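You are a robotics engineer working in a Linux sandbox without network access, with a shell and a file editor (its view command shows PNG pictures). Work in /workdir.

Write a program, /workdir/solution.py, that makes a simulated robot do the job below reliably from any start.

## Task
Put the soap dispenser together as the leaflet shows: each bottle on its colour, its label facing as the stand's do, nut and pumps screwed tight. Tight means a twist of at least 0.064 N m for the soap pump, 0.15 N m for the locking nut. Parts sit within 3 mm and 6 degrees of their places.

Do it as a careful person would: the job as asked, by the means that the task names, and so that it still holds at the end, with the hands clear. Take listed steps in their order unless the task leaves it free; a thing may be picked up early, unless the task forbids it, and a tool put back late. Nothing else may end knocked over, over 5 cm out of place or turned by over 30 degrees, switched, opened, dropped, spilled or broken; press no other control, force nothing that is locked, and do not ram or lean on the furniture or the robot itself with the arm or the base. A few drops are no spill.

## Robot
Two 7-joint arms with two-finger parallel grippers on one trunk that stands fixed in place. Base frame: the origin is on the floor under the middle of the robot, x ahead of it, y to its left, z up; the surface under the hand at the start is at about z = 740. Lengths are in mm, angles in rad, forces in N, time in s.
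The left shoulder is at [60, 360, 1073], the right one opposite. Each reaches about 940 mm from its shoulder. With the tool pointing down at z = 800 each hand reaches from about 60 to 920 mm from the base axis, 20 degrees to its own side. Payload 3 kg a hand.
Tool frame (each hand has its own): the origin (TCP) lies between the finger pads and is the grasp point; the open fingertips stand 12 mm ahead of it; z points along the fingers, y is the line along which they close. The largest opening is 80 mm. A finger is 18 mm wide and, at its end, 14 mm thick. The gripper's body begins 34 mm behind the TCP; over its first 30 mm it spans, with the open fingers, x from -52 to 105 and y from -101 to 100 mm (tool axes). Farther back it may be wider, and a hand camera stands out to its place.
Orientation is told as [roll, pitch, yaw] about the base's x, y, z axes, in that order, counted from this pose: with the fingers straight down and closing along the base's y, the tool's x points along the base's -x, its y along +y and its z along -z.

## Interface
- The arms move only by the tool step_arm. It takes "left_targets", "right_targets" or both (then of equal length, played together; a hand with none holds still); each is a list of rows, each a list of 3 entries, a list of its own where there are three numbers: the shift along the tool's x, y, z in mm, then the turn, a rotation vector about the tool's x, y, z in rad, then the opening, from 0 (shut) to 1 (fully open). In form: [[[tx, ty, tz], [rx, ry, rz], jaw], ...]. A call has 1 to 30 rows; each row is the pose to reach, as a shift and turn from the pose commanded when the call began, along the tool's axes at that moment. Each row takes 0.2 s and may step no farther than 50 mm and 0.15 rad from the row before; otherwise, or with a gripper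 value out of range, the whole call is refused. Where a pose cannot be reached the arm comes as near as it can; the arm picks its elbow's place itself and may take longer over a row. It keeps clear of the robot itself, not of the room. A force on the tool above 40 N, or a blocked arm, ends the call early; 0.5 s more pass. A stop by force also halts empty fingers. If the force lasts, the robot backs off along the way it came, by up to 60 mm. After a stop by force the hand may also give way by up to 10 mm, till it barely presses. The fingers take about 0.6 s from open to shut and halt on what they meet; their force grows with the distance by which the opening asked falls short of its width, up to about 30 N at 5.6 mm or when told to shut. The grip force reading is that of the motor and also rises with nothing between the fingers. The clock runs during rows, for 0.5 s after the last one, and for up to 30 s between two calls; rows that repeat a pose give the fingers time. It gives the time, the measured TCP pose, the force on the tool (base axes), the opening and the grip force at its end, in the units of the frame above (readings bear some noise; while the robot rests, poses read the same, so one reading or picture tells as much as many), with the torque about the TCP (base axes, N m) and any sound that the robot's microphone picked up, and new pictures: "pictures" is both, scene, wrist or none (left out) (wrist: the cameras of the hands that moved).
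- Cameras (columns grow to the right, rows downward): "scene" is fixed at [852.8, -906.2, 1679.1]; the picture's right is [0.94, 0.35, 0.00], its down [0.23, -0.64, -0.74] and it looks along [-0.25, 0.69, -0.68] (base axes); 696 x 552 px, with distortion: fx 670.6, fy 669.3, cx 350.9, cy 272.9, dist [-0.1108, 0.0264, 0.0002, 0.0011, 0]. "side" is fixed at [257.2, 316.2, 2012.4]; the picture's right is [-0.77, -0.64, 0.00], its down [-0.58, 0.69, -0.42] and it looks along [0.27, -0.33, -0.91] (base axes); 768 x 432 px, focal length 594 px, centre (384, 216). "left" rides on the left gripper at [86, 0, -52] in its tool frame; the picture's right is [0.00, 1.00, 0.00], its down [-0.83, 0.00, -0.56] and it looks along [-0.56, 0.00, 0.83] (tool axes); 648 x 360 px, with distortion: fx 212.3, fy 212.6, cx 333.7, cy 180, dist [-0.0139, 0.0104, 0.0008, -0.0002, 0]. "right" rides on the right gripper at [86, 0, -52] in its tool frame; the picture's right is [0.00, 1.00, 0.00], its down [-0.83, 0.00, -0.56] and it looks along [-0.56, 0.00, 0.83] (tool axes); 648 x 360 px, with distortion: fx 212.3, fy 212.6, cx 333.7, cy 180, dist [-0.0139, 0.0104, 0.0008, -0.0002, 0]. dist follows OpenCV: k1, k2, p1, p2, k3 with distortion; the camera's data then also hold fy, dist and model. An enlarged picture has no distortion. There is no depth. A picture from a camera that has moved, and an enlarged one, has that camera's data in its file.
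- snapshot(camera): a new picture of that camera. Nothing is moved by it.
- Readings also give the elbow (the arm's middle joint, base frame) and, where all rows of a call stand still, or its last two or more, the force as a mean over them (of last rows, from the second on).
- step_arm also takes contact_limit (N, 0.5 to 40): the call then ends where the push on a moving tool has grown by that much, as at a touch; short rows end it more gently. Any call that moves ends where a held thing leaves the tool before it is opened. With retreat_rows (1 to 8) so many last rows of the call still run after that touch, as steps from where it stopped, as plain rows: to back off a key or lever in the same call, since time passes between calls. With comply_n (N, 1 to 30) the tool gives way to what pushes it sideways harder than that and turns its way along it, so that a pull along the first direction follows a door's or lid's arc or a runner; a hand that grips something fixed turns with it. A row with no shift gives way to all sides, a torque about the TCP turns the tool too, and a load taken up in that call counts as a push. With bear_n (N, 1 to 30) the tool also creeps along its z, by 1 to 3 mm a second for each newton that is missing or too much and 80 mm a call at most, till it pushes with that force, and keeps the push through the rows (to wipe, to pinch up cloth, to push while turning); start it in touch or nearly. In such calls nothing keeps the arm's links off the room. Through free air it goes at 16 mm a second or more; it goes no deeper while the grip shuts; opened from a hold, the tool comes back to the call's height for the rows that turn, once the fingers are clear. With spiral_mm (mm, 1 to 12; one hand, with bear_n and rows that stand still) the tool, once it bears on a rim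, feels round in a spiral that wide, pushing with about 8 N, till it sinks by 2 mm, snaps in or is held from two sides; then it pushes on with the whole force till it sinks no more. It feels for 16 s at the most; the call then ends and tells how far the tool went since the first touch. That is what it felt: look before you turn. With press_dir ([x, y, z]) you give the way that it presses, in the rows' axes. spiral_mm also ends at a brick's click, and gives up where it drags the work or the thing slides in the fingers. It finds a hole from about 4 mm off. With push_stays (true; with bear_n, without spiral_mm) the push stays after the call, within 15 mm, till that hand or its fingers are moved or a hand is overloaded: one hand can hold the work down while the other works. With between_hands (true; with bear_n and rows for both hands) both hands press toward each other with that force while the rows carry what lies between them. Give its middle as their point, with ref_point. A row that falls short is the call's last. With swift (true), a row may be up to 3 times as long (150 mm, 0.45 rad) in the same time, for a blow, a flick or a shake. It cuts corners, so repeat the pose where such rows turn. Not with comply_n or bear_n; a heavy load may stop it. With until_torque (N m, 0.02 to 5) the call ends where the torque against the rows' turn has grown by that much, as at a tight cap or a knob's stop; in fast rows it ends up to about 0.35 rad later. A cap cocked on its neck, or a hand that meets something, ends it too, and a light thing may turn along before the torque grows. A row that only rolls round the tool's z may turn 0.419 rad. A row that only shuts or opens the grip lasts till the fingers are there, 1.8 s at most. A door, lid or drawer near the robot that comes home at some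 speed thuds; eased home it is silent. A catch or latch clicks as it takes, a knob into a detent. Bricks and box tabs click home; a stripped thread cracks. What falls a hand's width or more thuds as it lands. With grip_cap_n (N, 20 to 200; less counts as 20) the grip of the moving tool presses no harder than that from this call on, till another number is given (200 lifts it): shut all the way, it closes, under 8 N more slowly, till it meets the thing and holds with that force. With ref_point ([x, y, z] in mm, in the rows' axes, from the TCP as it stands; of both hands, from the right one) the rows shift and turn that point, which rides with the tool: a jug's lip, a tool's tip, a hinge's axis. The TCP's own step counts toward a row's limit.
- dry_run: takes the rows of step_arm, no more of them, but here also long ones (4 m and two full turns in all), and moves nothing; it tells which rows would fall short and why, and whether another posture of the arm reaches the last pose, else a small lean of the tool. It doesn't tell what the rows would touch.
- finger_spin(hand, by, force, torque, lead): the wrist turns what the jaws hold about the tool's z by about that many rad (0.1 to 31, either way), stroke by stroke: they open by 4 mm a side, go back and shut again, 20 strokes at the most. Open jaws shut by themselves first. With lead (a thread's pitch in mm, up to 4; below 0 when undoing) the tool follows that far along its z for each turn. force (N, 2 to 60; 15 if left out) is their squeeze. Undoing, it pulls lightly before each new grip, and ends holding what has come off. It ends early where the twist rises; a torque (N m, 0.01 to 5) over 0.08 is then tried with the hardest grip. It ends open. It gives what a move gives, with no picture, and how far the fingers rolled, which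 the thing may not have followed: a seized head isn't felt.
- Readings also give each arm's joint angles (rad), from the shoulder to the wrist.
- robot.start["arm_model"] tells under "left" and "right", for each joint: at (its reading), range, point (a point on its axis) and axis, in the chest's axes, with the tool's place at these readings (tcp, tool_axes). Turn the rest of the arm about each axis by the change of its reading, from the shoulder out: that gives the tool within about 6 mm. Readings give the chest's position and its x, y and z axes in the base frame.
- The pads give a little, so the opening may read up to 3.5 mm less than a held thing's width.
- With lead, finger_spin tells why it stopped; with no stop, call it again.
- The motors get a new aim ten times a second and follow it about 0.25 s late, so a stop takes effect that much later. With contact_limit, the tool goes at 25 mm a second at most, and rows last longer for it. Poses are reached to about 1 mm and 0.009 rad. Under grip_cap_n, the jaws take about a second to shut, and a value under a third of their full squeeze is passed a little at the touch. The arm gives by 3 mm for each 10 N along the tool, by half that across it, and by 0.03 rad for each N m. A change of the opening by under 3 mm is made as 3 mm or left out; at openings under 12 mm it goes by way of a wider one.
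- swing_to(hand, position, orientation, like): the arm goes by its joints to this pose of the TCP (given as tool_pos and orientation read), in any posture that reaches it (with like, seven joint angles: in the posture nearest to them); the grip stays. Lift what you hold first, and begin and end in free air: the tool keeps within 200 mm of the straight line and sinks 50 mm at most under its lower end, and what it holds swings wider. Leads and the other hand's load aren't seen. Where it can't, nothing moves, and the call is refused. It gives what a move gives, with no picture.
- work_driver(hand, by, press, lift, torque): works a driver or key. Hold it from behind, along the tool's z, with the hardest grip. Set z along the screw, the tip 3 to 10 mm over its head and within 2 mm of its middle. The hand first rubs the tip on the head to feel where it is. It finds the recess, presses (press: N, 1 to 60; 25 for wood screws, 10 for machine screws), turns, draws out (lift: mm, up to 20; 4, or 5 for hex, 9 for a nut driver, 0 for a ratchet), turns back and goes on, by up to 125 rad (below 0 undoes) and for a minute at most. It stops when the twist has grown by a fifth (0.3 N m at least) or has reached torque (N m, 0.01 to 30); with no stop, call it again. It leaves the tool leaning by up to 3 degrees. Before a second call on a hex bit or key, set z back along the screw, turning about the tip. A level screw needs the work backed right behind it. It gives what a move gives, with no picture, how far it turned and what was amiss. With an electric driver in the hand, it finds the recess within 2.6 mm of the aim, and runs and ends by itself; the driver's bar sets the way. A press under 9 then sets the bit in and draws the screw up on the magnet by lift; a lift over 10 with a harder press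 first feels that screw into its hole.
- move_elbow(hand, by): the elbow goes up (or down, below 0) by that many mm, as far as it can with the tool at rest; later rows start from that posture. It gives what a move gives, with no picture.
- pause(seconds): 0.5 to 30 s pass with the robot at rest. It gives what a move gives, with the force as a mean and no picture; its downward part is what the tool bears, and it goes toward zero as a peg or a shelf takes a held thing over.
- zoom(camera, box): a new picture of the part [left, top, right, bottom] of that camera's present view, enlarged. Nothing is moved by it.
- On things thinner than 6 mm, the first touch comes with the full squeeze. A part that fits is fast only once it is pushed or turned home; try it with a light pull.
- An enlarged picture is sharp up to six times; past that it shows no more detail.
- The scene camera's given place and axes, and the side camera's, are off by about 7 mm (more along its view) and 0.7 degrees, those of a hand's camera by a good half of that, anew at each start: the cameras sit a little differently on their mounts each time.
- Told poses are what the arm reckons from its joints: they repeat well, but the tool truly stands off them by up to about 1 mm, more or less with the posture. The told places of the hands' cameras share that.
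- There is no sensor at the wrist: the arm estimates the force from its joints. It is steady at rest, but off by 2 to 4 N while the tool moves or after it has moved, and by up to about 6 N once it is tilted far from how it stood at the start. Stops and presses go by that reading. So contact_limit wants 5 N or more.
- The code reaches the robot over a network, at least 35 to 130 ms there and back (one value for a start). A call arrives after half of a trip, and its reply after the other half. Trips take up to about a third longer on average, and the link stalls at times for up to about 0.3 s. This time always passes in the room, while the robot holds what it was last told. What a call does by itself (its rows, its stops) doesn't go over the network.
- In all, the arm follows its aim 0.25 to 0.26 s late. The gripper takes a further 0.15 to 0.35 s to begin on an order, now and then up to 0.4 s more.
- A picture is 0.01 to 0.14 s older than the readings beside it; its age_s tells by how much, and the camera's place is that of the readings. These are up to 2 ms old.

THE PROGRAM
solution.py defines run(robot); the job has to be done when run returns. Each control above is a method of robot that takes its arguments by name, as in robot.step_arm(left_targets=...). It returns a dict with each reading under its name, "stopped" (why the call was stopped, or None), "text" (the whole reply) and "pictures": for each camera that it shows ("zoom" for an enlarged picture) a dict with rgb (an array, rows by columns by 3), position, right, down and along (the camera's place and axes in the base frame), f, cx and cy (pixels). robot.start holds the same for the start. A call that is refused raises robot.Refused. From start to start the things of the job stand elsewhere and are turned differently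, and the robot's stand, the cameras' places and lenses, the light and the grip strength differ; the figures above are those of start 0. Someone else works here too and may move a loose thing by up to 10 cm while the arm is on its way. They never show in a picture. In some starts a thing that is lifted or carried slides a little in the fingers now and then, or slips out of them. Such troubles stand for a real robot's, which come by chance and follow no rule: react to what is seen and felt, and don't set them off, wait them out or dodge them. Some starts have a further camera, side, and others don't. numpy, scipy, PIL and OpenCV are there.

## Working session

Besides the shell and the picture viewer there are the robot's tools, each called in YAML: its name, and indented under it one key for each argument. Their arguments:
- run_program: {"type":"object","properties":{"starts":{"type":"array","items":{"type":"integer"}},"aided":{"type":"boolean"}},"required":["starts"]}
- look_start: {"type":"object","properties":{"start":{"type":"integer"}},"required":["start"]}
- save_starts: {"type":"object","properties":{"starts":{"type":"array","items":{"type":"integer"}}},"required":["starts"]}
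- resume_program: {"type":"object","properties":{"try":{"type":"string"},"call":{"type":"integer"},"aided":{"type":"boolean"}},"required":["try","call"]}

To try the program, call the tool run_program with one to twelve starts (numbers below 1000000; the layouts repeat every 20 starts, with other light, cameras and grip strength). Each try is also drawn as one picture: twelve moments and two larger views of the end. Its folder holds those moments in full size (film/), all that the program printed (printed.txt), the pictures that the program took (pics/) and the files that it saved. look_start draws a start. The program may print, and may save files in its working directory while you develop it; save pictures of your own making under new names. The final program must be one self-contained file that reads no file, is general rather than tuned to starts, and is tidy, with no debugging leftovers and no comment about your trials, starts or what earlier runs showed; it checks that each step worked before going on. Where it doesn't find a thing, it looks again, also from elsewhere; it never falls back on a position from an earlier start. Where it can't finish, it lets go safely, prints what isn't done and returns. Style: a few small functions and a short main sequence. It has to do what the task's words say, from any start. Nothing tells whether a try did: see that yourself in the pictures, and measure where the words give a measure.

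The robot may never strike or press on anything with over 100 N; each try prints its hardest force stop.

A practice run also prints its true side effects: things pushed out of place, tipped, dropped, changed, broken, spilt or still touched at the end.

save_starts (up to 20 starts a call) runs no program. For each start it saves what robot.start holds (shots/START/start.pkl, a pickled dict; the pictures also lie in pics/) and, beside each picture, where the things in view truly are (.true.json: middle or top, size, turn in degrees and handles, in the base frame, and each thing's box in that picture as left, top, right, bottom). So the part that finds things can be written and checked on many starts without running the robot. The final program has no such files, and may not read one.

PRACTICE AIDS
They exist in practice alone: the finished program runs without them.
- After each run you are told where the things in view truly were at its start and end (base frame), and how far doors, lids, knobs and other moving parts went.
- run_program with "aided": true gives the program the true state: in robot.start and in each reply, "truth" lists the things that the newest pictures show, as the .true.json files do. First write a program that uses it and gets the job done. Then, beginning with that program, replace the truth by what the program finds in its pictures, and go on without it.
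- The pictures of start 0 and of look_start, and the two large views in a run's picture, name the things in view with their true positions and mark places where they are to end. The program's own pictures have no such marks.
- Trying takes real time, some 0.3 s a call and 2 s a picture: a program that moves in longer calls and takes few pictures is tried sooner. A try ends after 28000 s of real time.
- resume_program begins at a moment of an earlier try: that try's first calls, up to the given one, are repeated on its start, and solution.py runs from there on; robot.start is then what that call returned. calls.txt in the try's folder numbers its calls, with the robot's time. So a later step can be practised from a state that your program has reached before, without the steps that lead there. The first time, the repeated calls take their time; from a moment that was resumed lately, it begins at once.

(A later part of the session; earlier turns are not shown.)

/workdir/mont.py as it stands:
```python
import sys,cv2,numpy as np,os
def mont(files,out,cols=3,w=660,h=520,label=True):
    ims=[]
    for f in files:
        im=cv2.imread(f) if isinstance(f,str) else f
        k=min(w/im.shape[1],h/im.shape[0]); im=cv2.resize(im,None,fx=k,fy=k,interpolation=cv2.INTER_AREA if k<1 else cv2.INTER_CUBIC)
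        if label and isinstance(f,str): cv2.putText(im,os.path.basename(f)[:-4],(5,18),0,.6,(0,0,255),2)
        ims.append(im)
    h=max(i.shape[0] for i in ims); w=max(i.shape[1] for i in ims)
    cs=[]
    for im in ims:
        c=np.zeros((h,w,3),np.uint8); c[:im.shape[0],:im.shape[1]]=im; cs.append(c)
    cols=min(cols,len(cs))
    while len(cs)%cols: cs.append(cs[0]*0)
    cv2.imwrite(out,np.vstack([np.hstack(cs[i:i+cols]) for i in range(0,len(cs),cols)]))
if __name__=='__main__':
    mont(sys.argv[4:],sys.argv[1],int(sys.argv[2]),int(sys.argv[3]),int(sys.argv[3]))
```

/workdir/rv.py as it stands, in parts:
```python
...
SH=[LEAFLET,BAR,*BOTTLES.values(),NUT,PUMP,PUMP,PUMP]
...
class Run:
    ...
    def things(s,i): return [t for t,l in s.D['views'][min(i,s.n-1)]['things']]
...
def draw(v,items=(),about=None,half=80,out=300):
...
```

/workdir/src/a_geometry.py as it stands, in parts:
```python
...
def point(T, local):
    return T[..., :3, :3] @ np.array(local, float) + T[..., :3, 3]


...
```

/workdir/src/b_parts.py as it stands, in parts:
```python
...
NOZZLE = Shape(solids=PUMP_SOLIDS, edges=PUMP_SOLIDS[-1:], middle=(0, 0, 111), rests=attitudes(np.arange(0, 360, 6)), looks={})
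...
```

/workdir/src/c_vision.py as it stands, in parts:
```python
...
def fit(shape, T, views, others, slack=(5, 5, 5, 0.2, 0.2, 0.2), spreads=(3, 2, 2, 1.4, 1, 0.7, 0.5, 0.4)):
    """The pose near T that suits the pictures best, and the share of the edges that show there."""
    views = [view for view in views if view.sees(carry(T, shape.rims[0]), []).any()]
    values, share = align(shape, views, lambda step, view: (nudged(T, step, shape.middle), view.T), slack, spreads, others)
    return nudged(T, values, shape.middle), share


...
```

View /workdir/v/a.png

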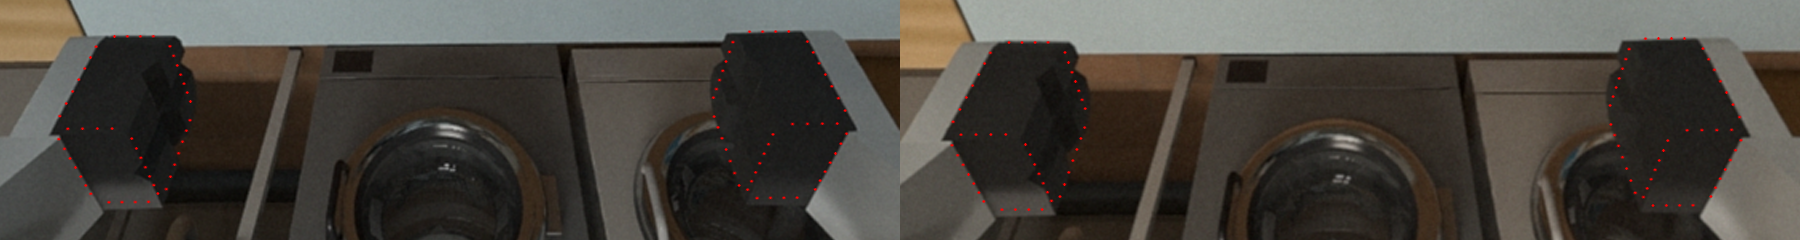

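```bash
cd /workdir && python3 - <<'E'
from rv import *
ims=[]
R=Run('015_start6')
for i,j in((44,2),(146,3),(50,3),(147,3),(172,7),(174,7),(178,7),(179,7)):
    v=R[i];T=R.things(i+1+(i in(147,179)))[j]
    if i in(44,50,172): T=R.things(i)[j]
    T,s=fit(SH[j],T,[v],[],spreads=(4,3,2,1.4,1,.7,.5,.4,.3))
    ims.append(draw(v,[(SH[j],T)]+[(NOZZLE,T)]*(j>5),about=point(T,(0,0,95 if j>5 else 75)),half=32 if j>5 else 62,out=450))
mont(ims,'v/a.png',4,450,450)
E
```

```text
(no output)
```

View /workdir/v/a.png

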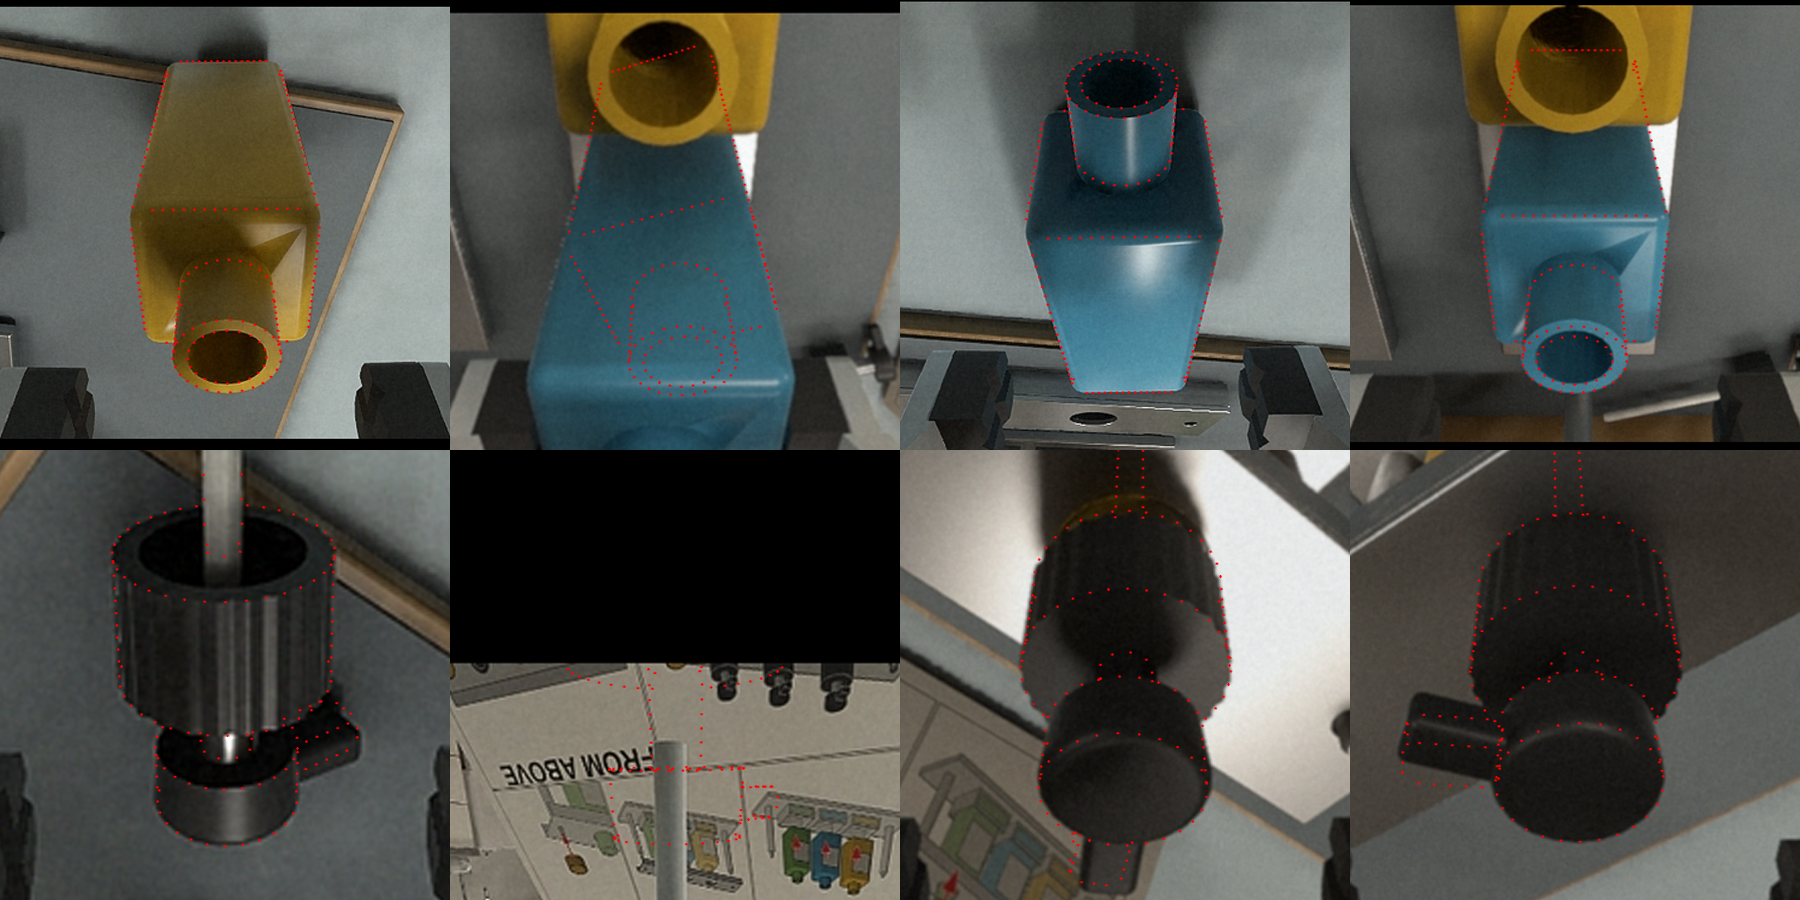

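```bash
cd /workdir && wc -l src/* && cat src/a_* src/b_*
```

```text
  103 src/a_geometry.py
  120 src/b_parts.py
  252 src/c_vision.py
   71 src/d_arm.py
  230 src/e_plan.py
  128 src/f_robot.py
  152 src/g_bench.py
  242 src/h_work.py
 1298 total
"""Assemble the soap dispenser: bottles, locking bar, nut, pumps. Lengths in mm, angles in rad."""
from dataclasses import dataclass, field, replace
from functools import cached_property
from itertools import permutations

import cv2
import numpy as np
from scipy import ndimage
from scipy.spatial.transform import Rotation

# ---------------------------------------------------------------- geometry

X, Y, Z = np.eye(3)


def pose(at=(0, 0, 0), turn=(0, 0, 0)):
    """4x4 poses from positions and rotation vectors; both may be batches."""
    at, turn = np.broadcast_arrays(np.array(at, float), np.array(turn, float))
    T = np.zeros(at.shape[:-1] + (4, 4))
    T[..., :3, :3] = Rotation.from_rotvec(turn.reshape(-1, 3).copy()).as_matrix().reshape(at.shape + (3,))
    T[..., :3, 3], T[..., 3, 3] = at, 1
    return T


def spun(axis, angle):
    return pose(turn=np.multiply.outer(angle, axis))


def inverse(T):
    return np.linalg.inv(T)


def turn_of(R):
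    return Rotation.from_matrix(R[..., :3, :3]).as_rotvec()


def carry(T, points):
    return points @ np.swapaxes(T[..., :3, :3], -1, -2) + T[..., None, :3, 3]


def point(T, local):
    return T[..., :3, :3] @ np.array(local, float) + T[..., :3, 3]


def nudged(T, step, pivot=(0, 0, 0)):
    """T shifted and turned (base axes) about a point of its own."""
    middle = point(T, pivot)
    return pose(middle + step[..., :3], step[..., 3:]) @ pose(-middle) @ T


def wrapped(angle):
    return (angle + np.pi) % (2 * np.pi) - np.pi


def length(v):
    return np.linalg.norm(v, axis=-1)


def unit(v):
    return v / np.maximum(length(v), 1e-9)[..., None]


def block(a, b, z0, z1, x=0, y=0, r=0):
    """An upright prism of half widths a and b, its upright edges rounded by r."""
    return x, y, z0, z1, a, b, r


def rod(r, z0, z1, x=0, y=0):
    return block(r, r, z0, z1, x, y, r)


def distance(points, bodies):
    """Signed distance from points to the nearest of the bodies, each a pose and its prisms."""
    best = np.full(points.shape[:-1], 1e3, np.float32)
    for T, prisms in bodies:
        px, py, pz = np.moveaxis(((points - T[:3, 3]) @ T[:3, :3]).astype(np.float32), -1, 0).copy()
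        for x, y, z0, z1, a, b, r in prisms:
            u, v = abs(px - x) - (a - r), abs(py - y) - (b - r)
            side = np.sqrt(u.clip(0) ** 2 + v.clip(0) ** 2) + np.maximum(u, v).clip(None, 0) - r
            end = np.maximum(z0 - pz, pz - z1)
            gap = np.sqrt(side.clip(0) ** 2 + end.clip(0) ** 2) + np.maximum(side, end).clip(None, 0)
            best = np.minimum(best, gap)
    return best


def first_hit(origin, rays, bodies, grow=-0.7):
    """How many ray lengths from the origin each ray meets one of the bodies."""
    best = np.full(len(rays), np.inf, np.float32)
    for T, prisms in bodies:
        x, y, z0, z1, a, b, r = np.float32(prisms).T[..., None]
        ox, oy, oz = np.float32((origin - T[:3, 3]) @ T[:3, :3])
        dx, dy, dz = np.float32(T[:3, :3].T @ rays.T + 1e-7)
        near, far, inset = 0, np.inf, 0.3 * r * (r < a) - grow
        for start, way, half in ((x - ox, dx, a - inset), (y - oy, dy, b - inset), ((z0 + z1) / 2 - oz, dz, (z1 - z0) / 2 + grow)):
            middle, reach = start / way, half / abs(way)
            near, far = np.maximum(near, middle - reach), np.minimum(far, middle + reach)
        flat = dx ** 2 + dy ** 2
        middle = ((x - ox) * dx + (y - oy) * dy) / flat
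        square = (np.where(r < a, a + b, r + grow) ** 2 - ((x - ox) * dy - (y - oy) * dx) ** 2 / flat) / flat
        reach = np.sqrt(np.maximum(square, 0))
        near, far = np.maximum(near, middle - reach), np.minimum(far, middle + reach)
        best = np.minimum(best, np.where((near < far) & (near > 0), near, np.inf).min(0))
    return best


# ---------------------------------------------------------------- the parts' drawings

def outline(*prisms, step=6):
    """Points round the ends of prisms, and the tangents there."""
    points, tangents = [], []
    for x, y, z0, z1, a, b, r in prisms:
        if r == a:
            angle = np.linspace(0, 2 * np.pi, max(6, int(6.3 * r / step)), endpoint=False)
            along = np.c_[-np.sin(angle), np.cos(angle), 0 * angle]
            ring = r * np.cross(along, Z)
        else:
            sides = [(s * way + side * out, way) for way, half, out in ((X, a - r, b * Y), (Y, b - r, a * X))
                     for side in (-1, 1) for s in np.linspace(-half, half, min(int(2 * half / step), 20) + 3)[1:-1]]
            ring, along = map(np.array, zip(*sides))
        for z in {z0, z1}:
            points.append(ring + (x, y, z))
            tangents.append(along)
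    return np.vstack(points), np.vstack(tangents)


def grid(*axes):
    return np.stack(np.meshgrid(*axes, indexing="ij"), -1).reshape(-1, len(axes)).astype(float)


def attitudes(yaws, tilts=0, rolls=0):
    """All combinations of these angles (degrees) as poses."""
    return pose(turn=Rotation.from_euler("ZYZ", grid(yaws, tilts, rolls), degrees=True).as_rotvec())


@dataclass
class Mark:
    """What tells apart the attitudes in which a part has the same outline."""
    facing: np.ndarray
    points: np.ndarray
    around: np.ndarray
    paler: float            # the logarithm of how much paler than their surroundings the points are
    turns: np.ndarray


@dataclass(eq=False)
class Shape:
    solids: list            # prisms that fill it
    edges: list             # prisms whose edges show; those of no height are lines on it
    middle: tuple           # a point that has the first of its looks
    looks: dict             # points of it by what they look like
    rests: np.ndarray       # attitudes in which it may be found
    flat: bool = False      # whether it only ever turns about the vertical
    shading: float = 1.0    # how much brightness counts beside colour at its edges
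    mark: Mark = None

    def __post_init__(self):
        self.rims, self.hull = outline(*self.edges, step=2.5), outline(*self.solids)[0]

    def contour(self, eye):
        """Edge points and their tangents as seen from the eye, all in the part's frame."""
        points, tangents = [self.rims[0]], [self.rims[1]]
        for x, y, z0, z1, a, b, r in self.edges:
            heights = np.outer(np.linspace(z0, z1, min(int(z1 - z0) // 2, 20) + 2)[1:-1], Z)
            corners = np.array([(x + i * (a - r), y + j * (b - r), 0) for i in (-1, 1) for j in (-1, 1)])
            bearing = np.cross(corners.mean(0) - eye, unit((corners - eye) * (1, 1, 0)))[:, 2]
            for side, corner in ((1, corners[bearing.argmax()]), (-1, corners[bearing.argmin()])):
                points.append(corner + side * r * unit(np.cross(Z, corner - eye)) + heights)
                tangents.append(0 * heights + Z)
        return np.vstack(points), np.vstack(tangents)


HUES = {"yellow": (34, 55, 0.45), "blue": (185, 215, 0.3), "green": (68, 115, 0.25)}
PLACES = (62, 0, -62)
ROUND = np.arange(0, 360, 15)

POSTS = [rod(6, 10, 111.4, y=118), rod(6, 10, 111.4, y=-118), rod(3, 111.4, 125, y=-118)]
GROUND = [block(400, 640, -300, -10.6, -55), block(150, 290, -11, 0, -30)]
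RACK = [block(95, 18, 0, 78, -5, -215)]
FRAME = [block(40, 135, 0, 10), rod(3, 111, 120, y=118), *POSTS, *(block(2, 88, 10, 30, x) for x in (-24, 24)),
         *(block(24, 2, 10, 30, y=y + wall) for y in PLACES for wall in (-24, 24))]
STAND = Shape(
    solids=GROUND + RACK + FRAME,
    edges=[block(40, 135, 10, 10), *POSTS, *(rod(15, 11, 11, y=y) for y in PLACES),
           block(95, 18, 78, 78, -5, -215), *(rod(3.6, 78, 78, x, -215) for x in (-75, -5, 65))],
    middle=(0, 0, 11), rests=attitudes(np.arange(-60, 61, 5)), flat=True,
    looks={"paint": grid((0, 6, 11), np.add.outer(PLACES, (-8, 0, 8)).ravel(), 11),
           "plain": grid((-10, 5, 20), (-104, -84, -40, -22, 22, 40, 84, 104), 11),
           "wood": grid(np.arange(-90, 90, 17), (-226, -204), 78)})
LEAFLET = Shape(
    solids=[block(3, 211, 0, 308, 2)], edges=[block(0.5, 210, 0, 306)],
    middle=(0, 0, 15), rests=attitudes(np.arange(-15, 16, 3), 30), flat=True,
    looks={"paper": np.r_[grid(0, np.arange(-200, 201, 40), 14), grid(0, (-203, 203), np.arange(20, 120, 12))],
           "plain": np.r_[grid(-9, np.arange(-200, 201, 40), 0), grid(0, (-220, 220), np.arange(5, 50, 5))]})
BAR_TOP = [block(25.6, 132, 15, 15), *(rod(13, 15, 15, y=y) for y in PLACES)]
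BAR = Shape(
    solids=[block(26, 132, 0, 15)], edges=[*BAR_TOP, *(rod(4, 15, 15, y=y) for y in (-118, 118))],
    middle=(13, 0, 15), rests=attitudes(np.arange(0, 180, 5)), flat=True, looks={"edge": outline(*BAR_TOP, step=14)[0]})
NECK = rod(11, 103, 121)
LABEL = Mark(-X, grid(-21, (-12, -4, 4, 12), np.arange(32, 76, 8)), grid(-21, (-12, -4, 4, 12), (8, 16, 86, 92)), 0.8,
             attitudes(ROUND[::6]))
BOTTLES = {colour: Shape(
    solids=[block(21, 21, 0, 99, r=3), rod(14, 99, 103), NECK], edges=[block(21, 21, 0.5, 98, r=3), NECK, rod(8, 121, 121)],
    middle=(0, 0, 50), rests=attitudes(ROUND, (0, 90)), shading=0.6, mark=LABEL,
    looks={colour: np.r_[grid((-17, 17), (-17, 17), np.arange(5, 96, 15)), grid((-5, 5), (-5, 5), (10, 90, 116))]})
    for colour in HUES}
BORE = Mark(-Z, outline(rod(1.5, 0, 0))[0], outline(rod(5, 0, 0), step=3)[0], -0.25, np.array([pose(), pose(15 * Z, np.pi * X)]))
NUT = Shape(
    solids=[rod(12.2, 0, 15), rod(7, 15, 17)], edges=[rod(12.2, 0, 15)], middle=(0, 0, 7.5), shading=0.15, mark=BORE,
    rests=np.r_[attitudes(0), attitudes(ROUND[::4], 40), attitudes(ROUND[:12:2], 90)],
    looks={"brass": outline(rod(9, 3, 12))[0]})
PUMP_SOLIDS = [rod(2.5, 0, 75), rod(15, 75, 94.3), rod(3.8, 94.3, 106.4), rod(10.4, 106.4, 116), block(6, 3.5, 109, 114, -16)]
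PUMP = Shape(
    solids=PUMP_SOLIDS, edges=PUMP_SOLIDS[:-1], middle=(0, 0, 85), rests=attitudes(ROUND, (10, 90)),
    looks={"dark": outline(rod(12, 78, 92), rod(8, 109, 113), step=9)[0], "streak": grid(0, 0, np.arange(64, 0, -4))})
NOZZLE = Shape(solids=PUMP_SOLIDS, edges=PUMP_SOLIDS[-1:], middle=(0, 0, 111), rests=attitudes(np.arange(0, 360, 6)), looks={})

HAND = [block(20, 101, -108, -34), block(11, 15, -80, -45, -41), block(14, 12, -82, -48, 94), block(35, 12, -125, -66, 55),
        rod(44, -280, -107), block(24, 101, -150, -100)]


def fingers(opening):
    return [block(a, b, z0, z1, y=side * (opening / 2 + y)) for side in (-1, 1)
            for a, b, z0, z1, y in ((9, 7, -6, 12, 7), (9.5, 6, -16, -4, 13), (10.5, 9, -34, -15, 16))]
```

```bash
cd /workdir && cat src/c_*
```

```text
# ---------------------------------------------------------------- seeing

def ramp(value, no, yes):
    return np.clip(2 * (value - no) / (yes - no) - 1, -1, 1)


def disc(size):
    return cv2.getStructuringElement(cv2.MORPH_ELLIPSE, (size, size))


def blot(grey):
    """How much darker a patch is than what lies round it on all sides."""
    grey = cv2.morphologyEx(np.minimum(grey, -0.4), cv2.MORPH_OPEN, disc(5))
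    lines = np.ones((1, 61)), np.ones((61, 1)), np.eye(43), np.eye(43)[::-1]
    return np.sort([cv2.morphologyEx(grey, cv2.MORPH_CLOSE, np.uint8(line)) for line in lines], 0)[:2].mean(0) - grey


def told_pose(picture):
    return pose(picture["position"], turn_of(np.c_[picture["right"], picture["down"], picture["along"]]))


class View:
    """An enlarged picture from a hand's camera."""

    def __init__(self, picture, arm, wide):
        self.rgb, self.arm, self.hand, self.wide = picture["rgb"], arm, arm.bodies(), wide
        self.f, self.centre = picture["f"], np.array([picture["cx"], picture["cy"]]) - 0.5
        self.told = told_pose(picture)

    @property
    def T(self):
        return self.told @ self.arm.mount

    def project(self, local):
        return self.f * local[..., :2] / np.maximum(local[..., 2:], 1) + self.centre

    def shows(self, pixels):
        inside = (pixels > 1) & (pixels < np.array(self.rgb.shape[1::-1]) - 2)
        return inside[..., 0] & inside[..., 1]

    def sees(self, points, bodies):
        eye = self.T[:3, 3]
        seen = self.shows(self.project(carry(inverse(self.T), points)))
        if seen.any():
            seen[seen] = first_hit(eye, points[seen] - eye, [*bodies, *self.hand]) > 1
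        return seen

    def colours(self, points, bodies):
        pixels = self.project(carry(inverse(self.T), points[self.sees(points, bodies)]))
        return self.rgb[tuple(np.round(pixels).astype(int).T[::-1])].astype(float)

    @cached_property
    def likeness(self):
        """For each look, how much each pixel has it, from -1 to 1. The pale table top serves as white."""
        rgb = cv2.GaussianBlur(self.rgb.astype(np.float32), (0, 0), 0.8) + 1
        palest = rgb.min(2)
        low, high = np.percentile(palest, (65, 92))
        rgb /= np.median(rgb[(palest >= low) & (palest <= high)], axis=0)
        hue, strength, value = cv2.split(cv2.cvtColor(rgb, cv2.COLOR_RGB2HSV))
        grey = np.log(rgb.mean(2))

        def tinted(first, last, least):
            return np.minimum(ramp(np.minimum(hue - first, last - hue), -3, 3), ramp(strength, least - 0.08, least + 0.08))

        looks = {colour: tinted(*bounds) for colour, bounds in HUES.items()}
        streak = np.minimum(ramp(cv2.morphologyEx(grey, cv2.MORPH_TOPHAT, disc(9)), 0.03, 0.2), ramp(strength, 0.36, 0.26))
        looks.update(
            paint=np.max(list(looks.values()), 0), wood=tinted(20, 40, 0.35), plain=ramp(strength, 0.25, 0.08),
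            brass=cv2.morphologyEx(tinted(33, 55, 0.35), cv2.MORPH_CLOSE, disc(7)),
            paper=np.minimum(tinted(10, 50, 0.16), ramp(strength, 0.5, 0.4)),
            dark=np.minimum(ramp(blot(grey), 0, 0.45), ramp(strength, 0.55, 0.4)),
            streak=cv2.dilate(np.minimum(streak, ramp(value, 0.3, 0.6)), disc(3)),
            edge=ramp(cv2.morphologyEx(grey, cv2.MORPH_GRADIENT, disc(5)), 0.05, 0.3))
        return {look: cv2.GaussianBlur(image, (0, 0), 1).astype(np.float16) for look, image in looks.items()}

    def depths(self, bodies):
        """The depth of the known bodies at every fourth pixel; what lies beyond them all is left out."""
        rows, columns = (np.arange(2, size, 4) for size in self.rgb.shape[:2])
        rays = (grid(columns, rows, self.f) - (*self.centre, 0)) / self.f @ self.T[:3, :3].T
        depths = first_hit(self.T[:3, 3], rays, [*bodies, *self.hand], 0.5).reshape(len(columns), -1).T
        return np.nan_to_num(depths, posinf=0) if bodies else depths

    def edges_near(self, pixels, across, spread, shading):
        """How far across each contour point an edge lies, and how sure that is."""
        stride = max(0.5, spread / 4)
        steps = stride * np.arange(-14, 15)
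        (left, top), (right, bottom) = np.maximum(0, [pixels.min(0) - 18 * stride, pixels.max(0) + 18 * stride]).astype(int)
        image = cv2.GaussianBlur(np.sqrt(np.float32(self.rgb[top:bottom, left:right])), (0, 0), max(0.7, stride))
        lines = pixels[:, None] - (left, top) + steps[:, None] * across[:, None]
        beside = (1 + stride) * across[:, None, ::-1] * (1, -1)
        profile = sum(cv2.remap(image, np.float32(lines + k * beside), None, cv2.INTER_LINEAR, None, cv2.BORDER_REPLICATE)
                      for k in (-1, 0, 1)) / 3
        change = profile[:, 4:] - profile[:, :-4]
        grey = change.mean(2, keepdims=True)
        energy = length(2 * (change - grey) + shading * grey) ** 2
        peak = (energy[:, 1:-1] >= energy[:, 2:]) & (energy[:, 1:-1] > energy[:, :-2])
        strength = peak * (energy / (energy + 4))[:, 1:-1] * np.exp(-0.5 * (steps[3:-3] / spread) ** 2)
        total = strength.sum(1)
        return strength @ steps[3:-3] / (total + 1e-9), total / (total + 0.15)


def align(shape, views, placed, slack, spreads, others=()):
    """Least-squares values, each within about its slack, that lay the shape's edges on the pictures' edges.

    placed(values, view) gives the poses of the shape and the camera. Also tells the share of edges that show.
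    """
    values, share = np.zeros(len(slack)), 0
    for spread in spreads:
        normal, pull, found = np.diag(1 / np.square(slack)), -values / np.square(slack), []
        for view in views:
            T, camera = np.broadcast_arrays(*placed(values + 1e-4 * np.eye(len(slack) + 1)[:, 1:], view))
            relative, eye = inverse(camera) @ T, camera[0, :3, 3]
            points, tangents = shape.contour(point(inverse(T[0]), eye))
            seen = view.sees(carry(view.T @ relative[0], points), [(view.T @ relative[0], shape.solids), *others])
            if seen.sum() < 8:
                continue
            local = carry(relative, points[seen])
            pixels = view.project(local)
            across = unit(view.project(local[0] + 0.1 * tangents[seen] @ relative[0, :3, :3].T) - pixels[0])[:, ::-1] * (1, -1)
            sigma = max(1.0, spread * view.f / np.median(local[0, :, 2]))
            offset, sure = view.edges_near(pixels[0], across, sigma, shape.shading)
            slope = ((pixels[1:] - pixels[0]) * across).sum(2) / 1e-4
            normal += slope * sure @ slope.T / sigma ** 2
            pull += slope * sure @ offset / sigma ** 2
            found.extend(sure)
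        values += np.linalg.solve(normal, pull)
        share = sum(found) / (len(found) + 10)
    return values, share


def calibrate(stand, views, arms):
    """Fit the stand's place and each camera's place on its mount to all pictures at once."""
    def mount(values, arm):
        own = values[..., 6 * arms.index(arm) + 6:]
        return arm.mount @ pose(own[..., :3], own[..., 3:6])

    def placed(values, view):
        return nudged(stand, values[..., :6]), view.told @ mount(values, view.arm)

    slack = [5, 5, 0.02, 1e-5, 1e-5, 0.03] + [3, 3, 5, 0.01, 0.01, 0.01] * len(arms)
    values, share = align(STAND, views, placed, slack, np.geomspace(12, 0.4, 24))
    for arm in arms:
        arm.mount = mount(values, arm)
    return nudged(stand, values[:6]), share


def fit(shape, T, views, others, slack=(5, 5, 5, 0.2, 0.2, 0.2), spreads=(3, 2, 2, 1.4, 1, 0.7, 0.5, 0.4)):
    """The pose near T that suits the pictures best, and the share of the edges that show there."""
    views = [view for view in views if view.sees(carry(T, shape.rims[0]), []).any()]
    values, share = align(shape, views, lambda step, view: (nudged(T, step, shape.middle), view.T), slack, spreads, others)
    return nudged(T, values, shape.middle), share


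def by_mark(shape, T, views, others):
    """Of the poses with the same outline, the one whose mark shows best, and by how much it beats the next."""
    mark, sign, scores = shape.mark, np.sign(shape.mark.paler), []
    for turned in T @ mark.turns:
        total, count = 0, 0.3
        for view in views:
            squarely = unit(point(inverse(turned), view.T[:3, 3]) - mark.points.mean(0)) @ mark.facing
            if squarely > 0.2:
                samples = [view.colours(carry(turned, points), others) for points in (mark.points, mark.around)]
                if len(samples[0]) > 0.4 * len(mark.points) and len(samples[1]) > 2:
                    inner, outer = (np.log(sign * (sign * rgb).min(1) + 8).mean() for rgb in samples)
                    weight = squarely * (0.3 if view.wide else 1)
                    total, count = total + weight * ramp(inner - outer, 0, mark.paler), count + weight
        scores.append(total / count)
    return T @ mark.turns[np.argmax(scores)], np.diff(np.sort(scores))[-1]


def by_nozzle(T, views, others):
    """A pump's pose, spun to where the edges of its nozzle show best."""
    views = [view for view in views if view.sees(carry(T, outline(rod(18, 111, 111))[0]), others).any()]
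    shares = np.array([fit(NOZZLE, turned, views, others, [1e-3] * 6, [0.6])[1] for turned in T @ NOZZLE.rests])
    best = NOZZLE.rests[shares.argmax()]
    offsets = turn_of(inverse(best) @ NOZZLE.rests)[:, 2]
    return T @ best @ spun(Z, np.average(offsets, weights=(abs(offsets) < 0.25) * (shares ** 8 + 1e-12)))


def orient(shape, T, views, others):
    if shape is PUMP:
        return by_nozzle(T, views, others), 1
    return by_mark(shape, T, views, others) if shape.mark else (T, 1)


class Evidence:
    """What several views say about the look of points that no known body hides."""

    def __init__(self, views, bodies):
        self.bodies = bodies
        self.sights = [(view, inverse(view.T), view.depths(bodies)) for view in views if view.wide]

    def at(self, look, points):
        total, count, listed = 0, 0, points.reshape(-1, 3)
        for view, T, depths in self.sights:
            local = carry(T, listed)
            pixels = view.project(local)
            seen = view.shows(pixels)
            column, row = (pixels.T * seen + 0.5).astype(int)
            seen &= local[:, 2] < depths[row // 4, column // 4]
            total, count = total + seen * view.likeness[look][row, column].astype(np.float32), count + seen
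        total[count == 0] = -3 * (distance(listed[count == 0], self.bodies) < 0)
        return (total / (count + 1.5)).reshape(points.shape[:-1])

    def of(self, shape, T):
        return np.mean([self.at(look, carry(T, points)).mean(-1) for look, points in shape.looks.items()], 0)


def apart(points, scores, gap, count):
    """Indices of the best points, none within gap of a better one."""
    order, chosen = np.argsort(-scores)[:20000], []
    while len(order) and len(chosen) < count:
        chosen.append(order[0])
        order = order[length(points[order] - points[order[0]]) > gap]
    return chosen


def guesses(shape, evidence, spots, count=4):
    """The likeliest distinct poses of a shape whose middle is at one of the spots, by random hill climbing."""
    random = np.random.default_rng(0)
    spots = spots[apart(spots, evidence.at(next(iter(shape.looks)), spots), 7, 400 if shape.flat else 120)]
    T = (pose(spots)[:, None] @ shape.rests @ pose(np.negative(shape.middle))).reshape(-1, 4, 4)
    ends = np.vstack(list(shape.looks.values()))[[0, -1]]
    turn = 1 / length(ends - shape.middle).max()
    scale = np.array([1, 1, 0, 0, 0, turn] if shape.flat else [1, 1, 1, 1.5 * turn, 1.5 * turn, 1.5 * turn])
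    score = evidence.of(shape, T)
    for keep, stride in ((60, 6), (30, 4), (16, 2.5), (8, 1.5), (count, 0.8)):
        T = T[apart(carry(T, ends).reshape(-1, 6), score, 22, keep)]
        for _ in range(5):
            steps = random.normal(0, stride, (len(T), 16, 6)) * scale * np.linspace(0, 1, 16)[:, None]
            trials = nudged(T[:, None], steps, shape.middle)
            scores = evidence.of(shape, trials)
            T, score = trials[range(len(T)), scores.argmax(1)], scores.max(1)
    return T[np.argsort(-score)]


def find(shape, views, spots, others):
    """The best pose of a shape among the spots, and a score from -1 to 1."""
    evidence = Evidence(views, others)
    slack = (5, 5, 1, 0.003, 0.003, 0.1) if shape.flat else (3, 3, 3, 0.3, 0.3, 0.3)

    def rated(T):
        T, share = fit(shape, T, views, others, slack)
        return (evidence.of(shape, T) + 2 * share - 1) / 2, T

    score, T = max(map(rated, guesses(shape, evidence, spots)), key=lambda found: found[0])
    if shape is NUT:
        rests = pose(point(T, NUT.middle)) @ NUT.rests @ pose(np.negative(NUT.middle))
        score, T = max(map(rated, rests), key=lambda found: found[0])
    return T, score
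```

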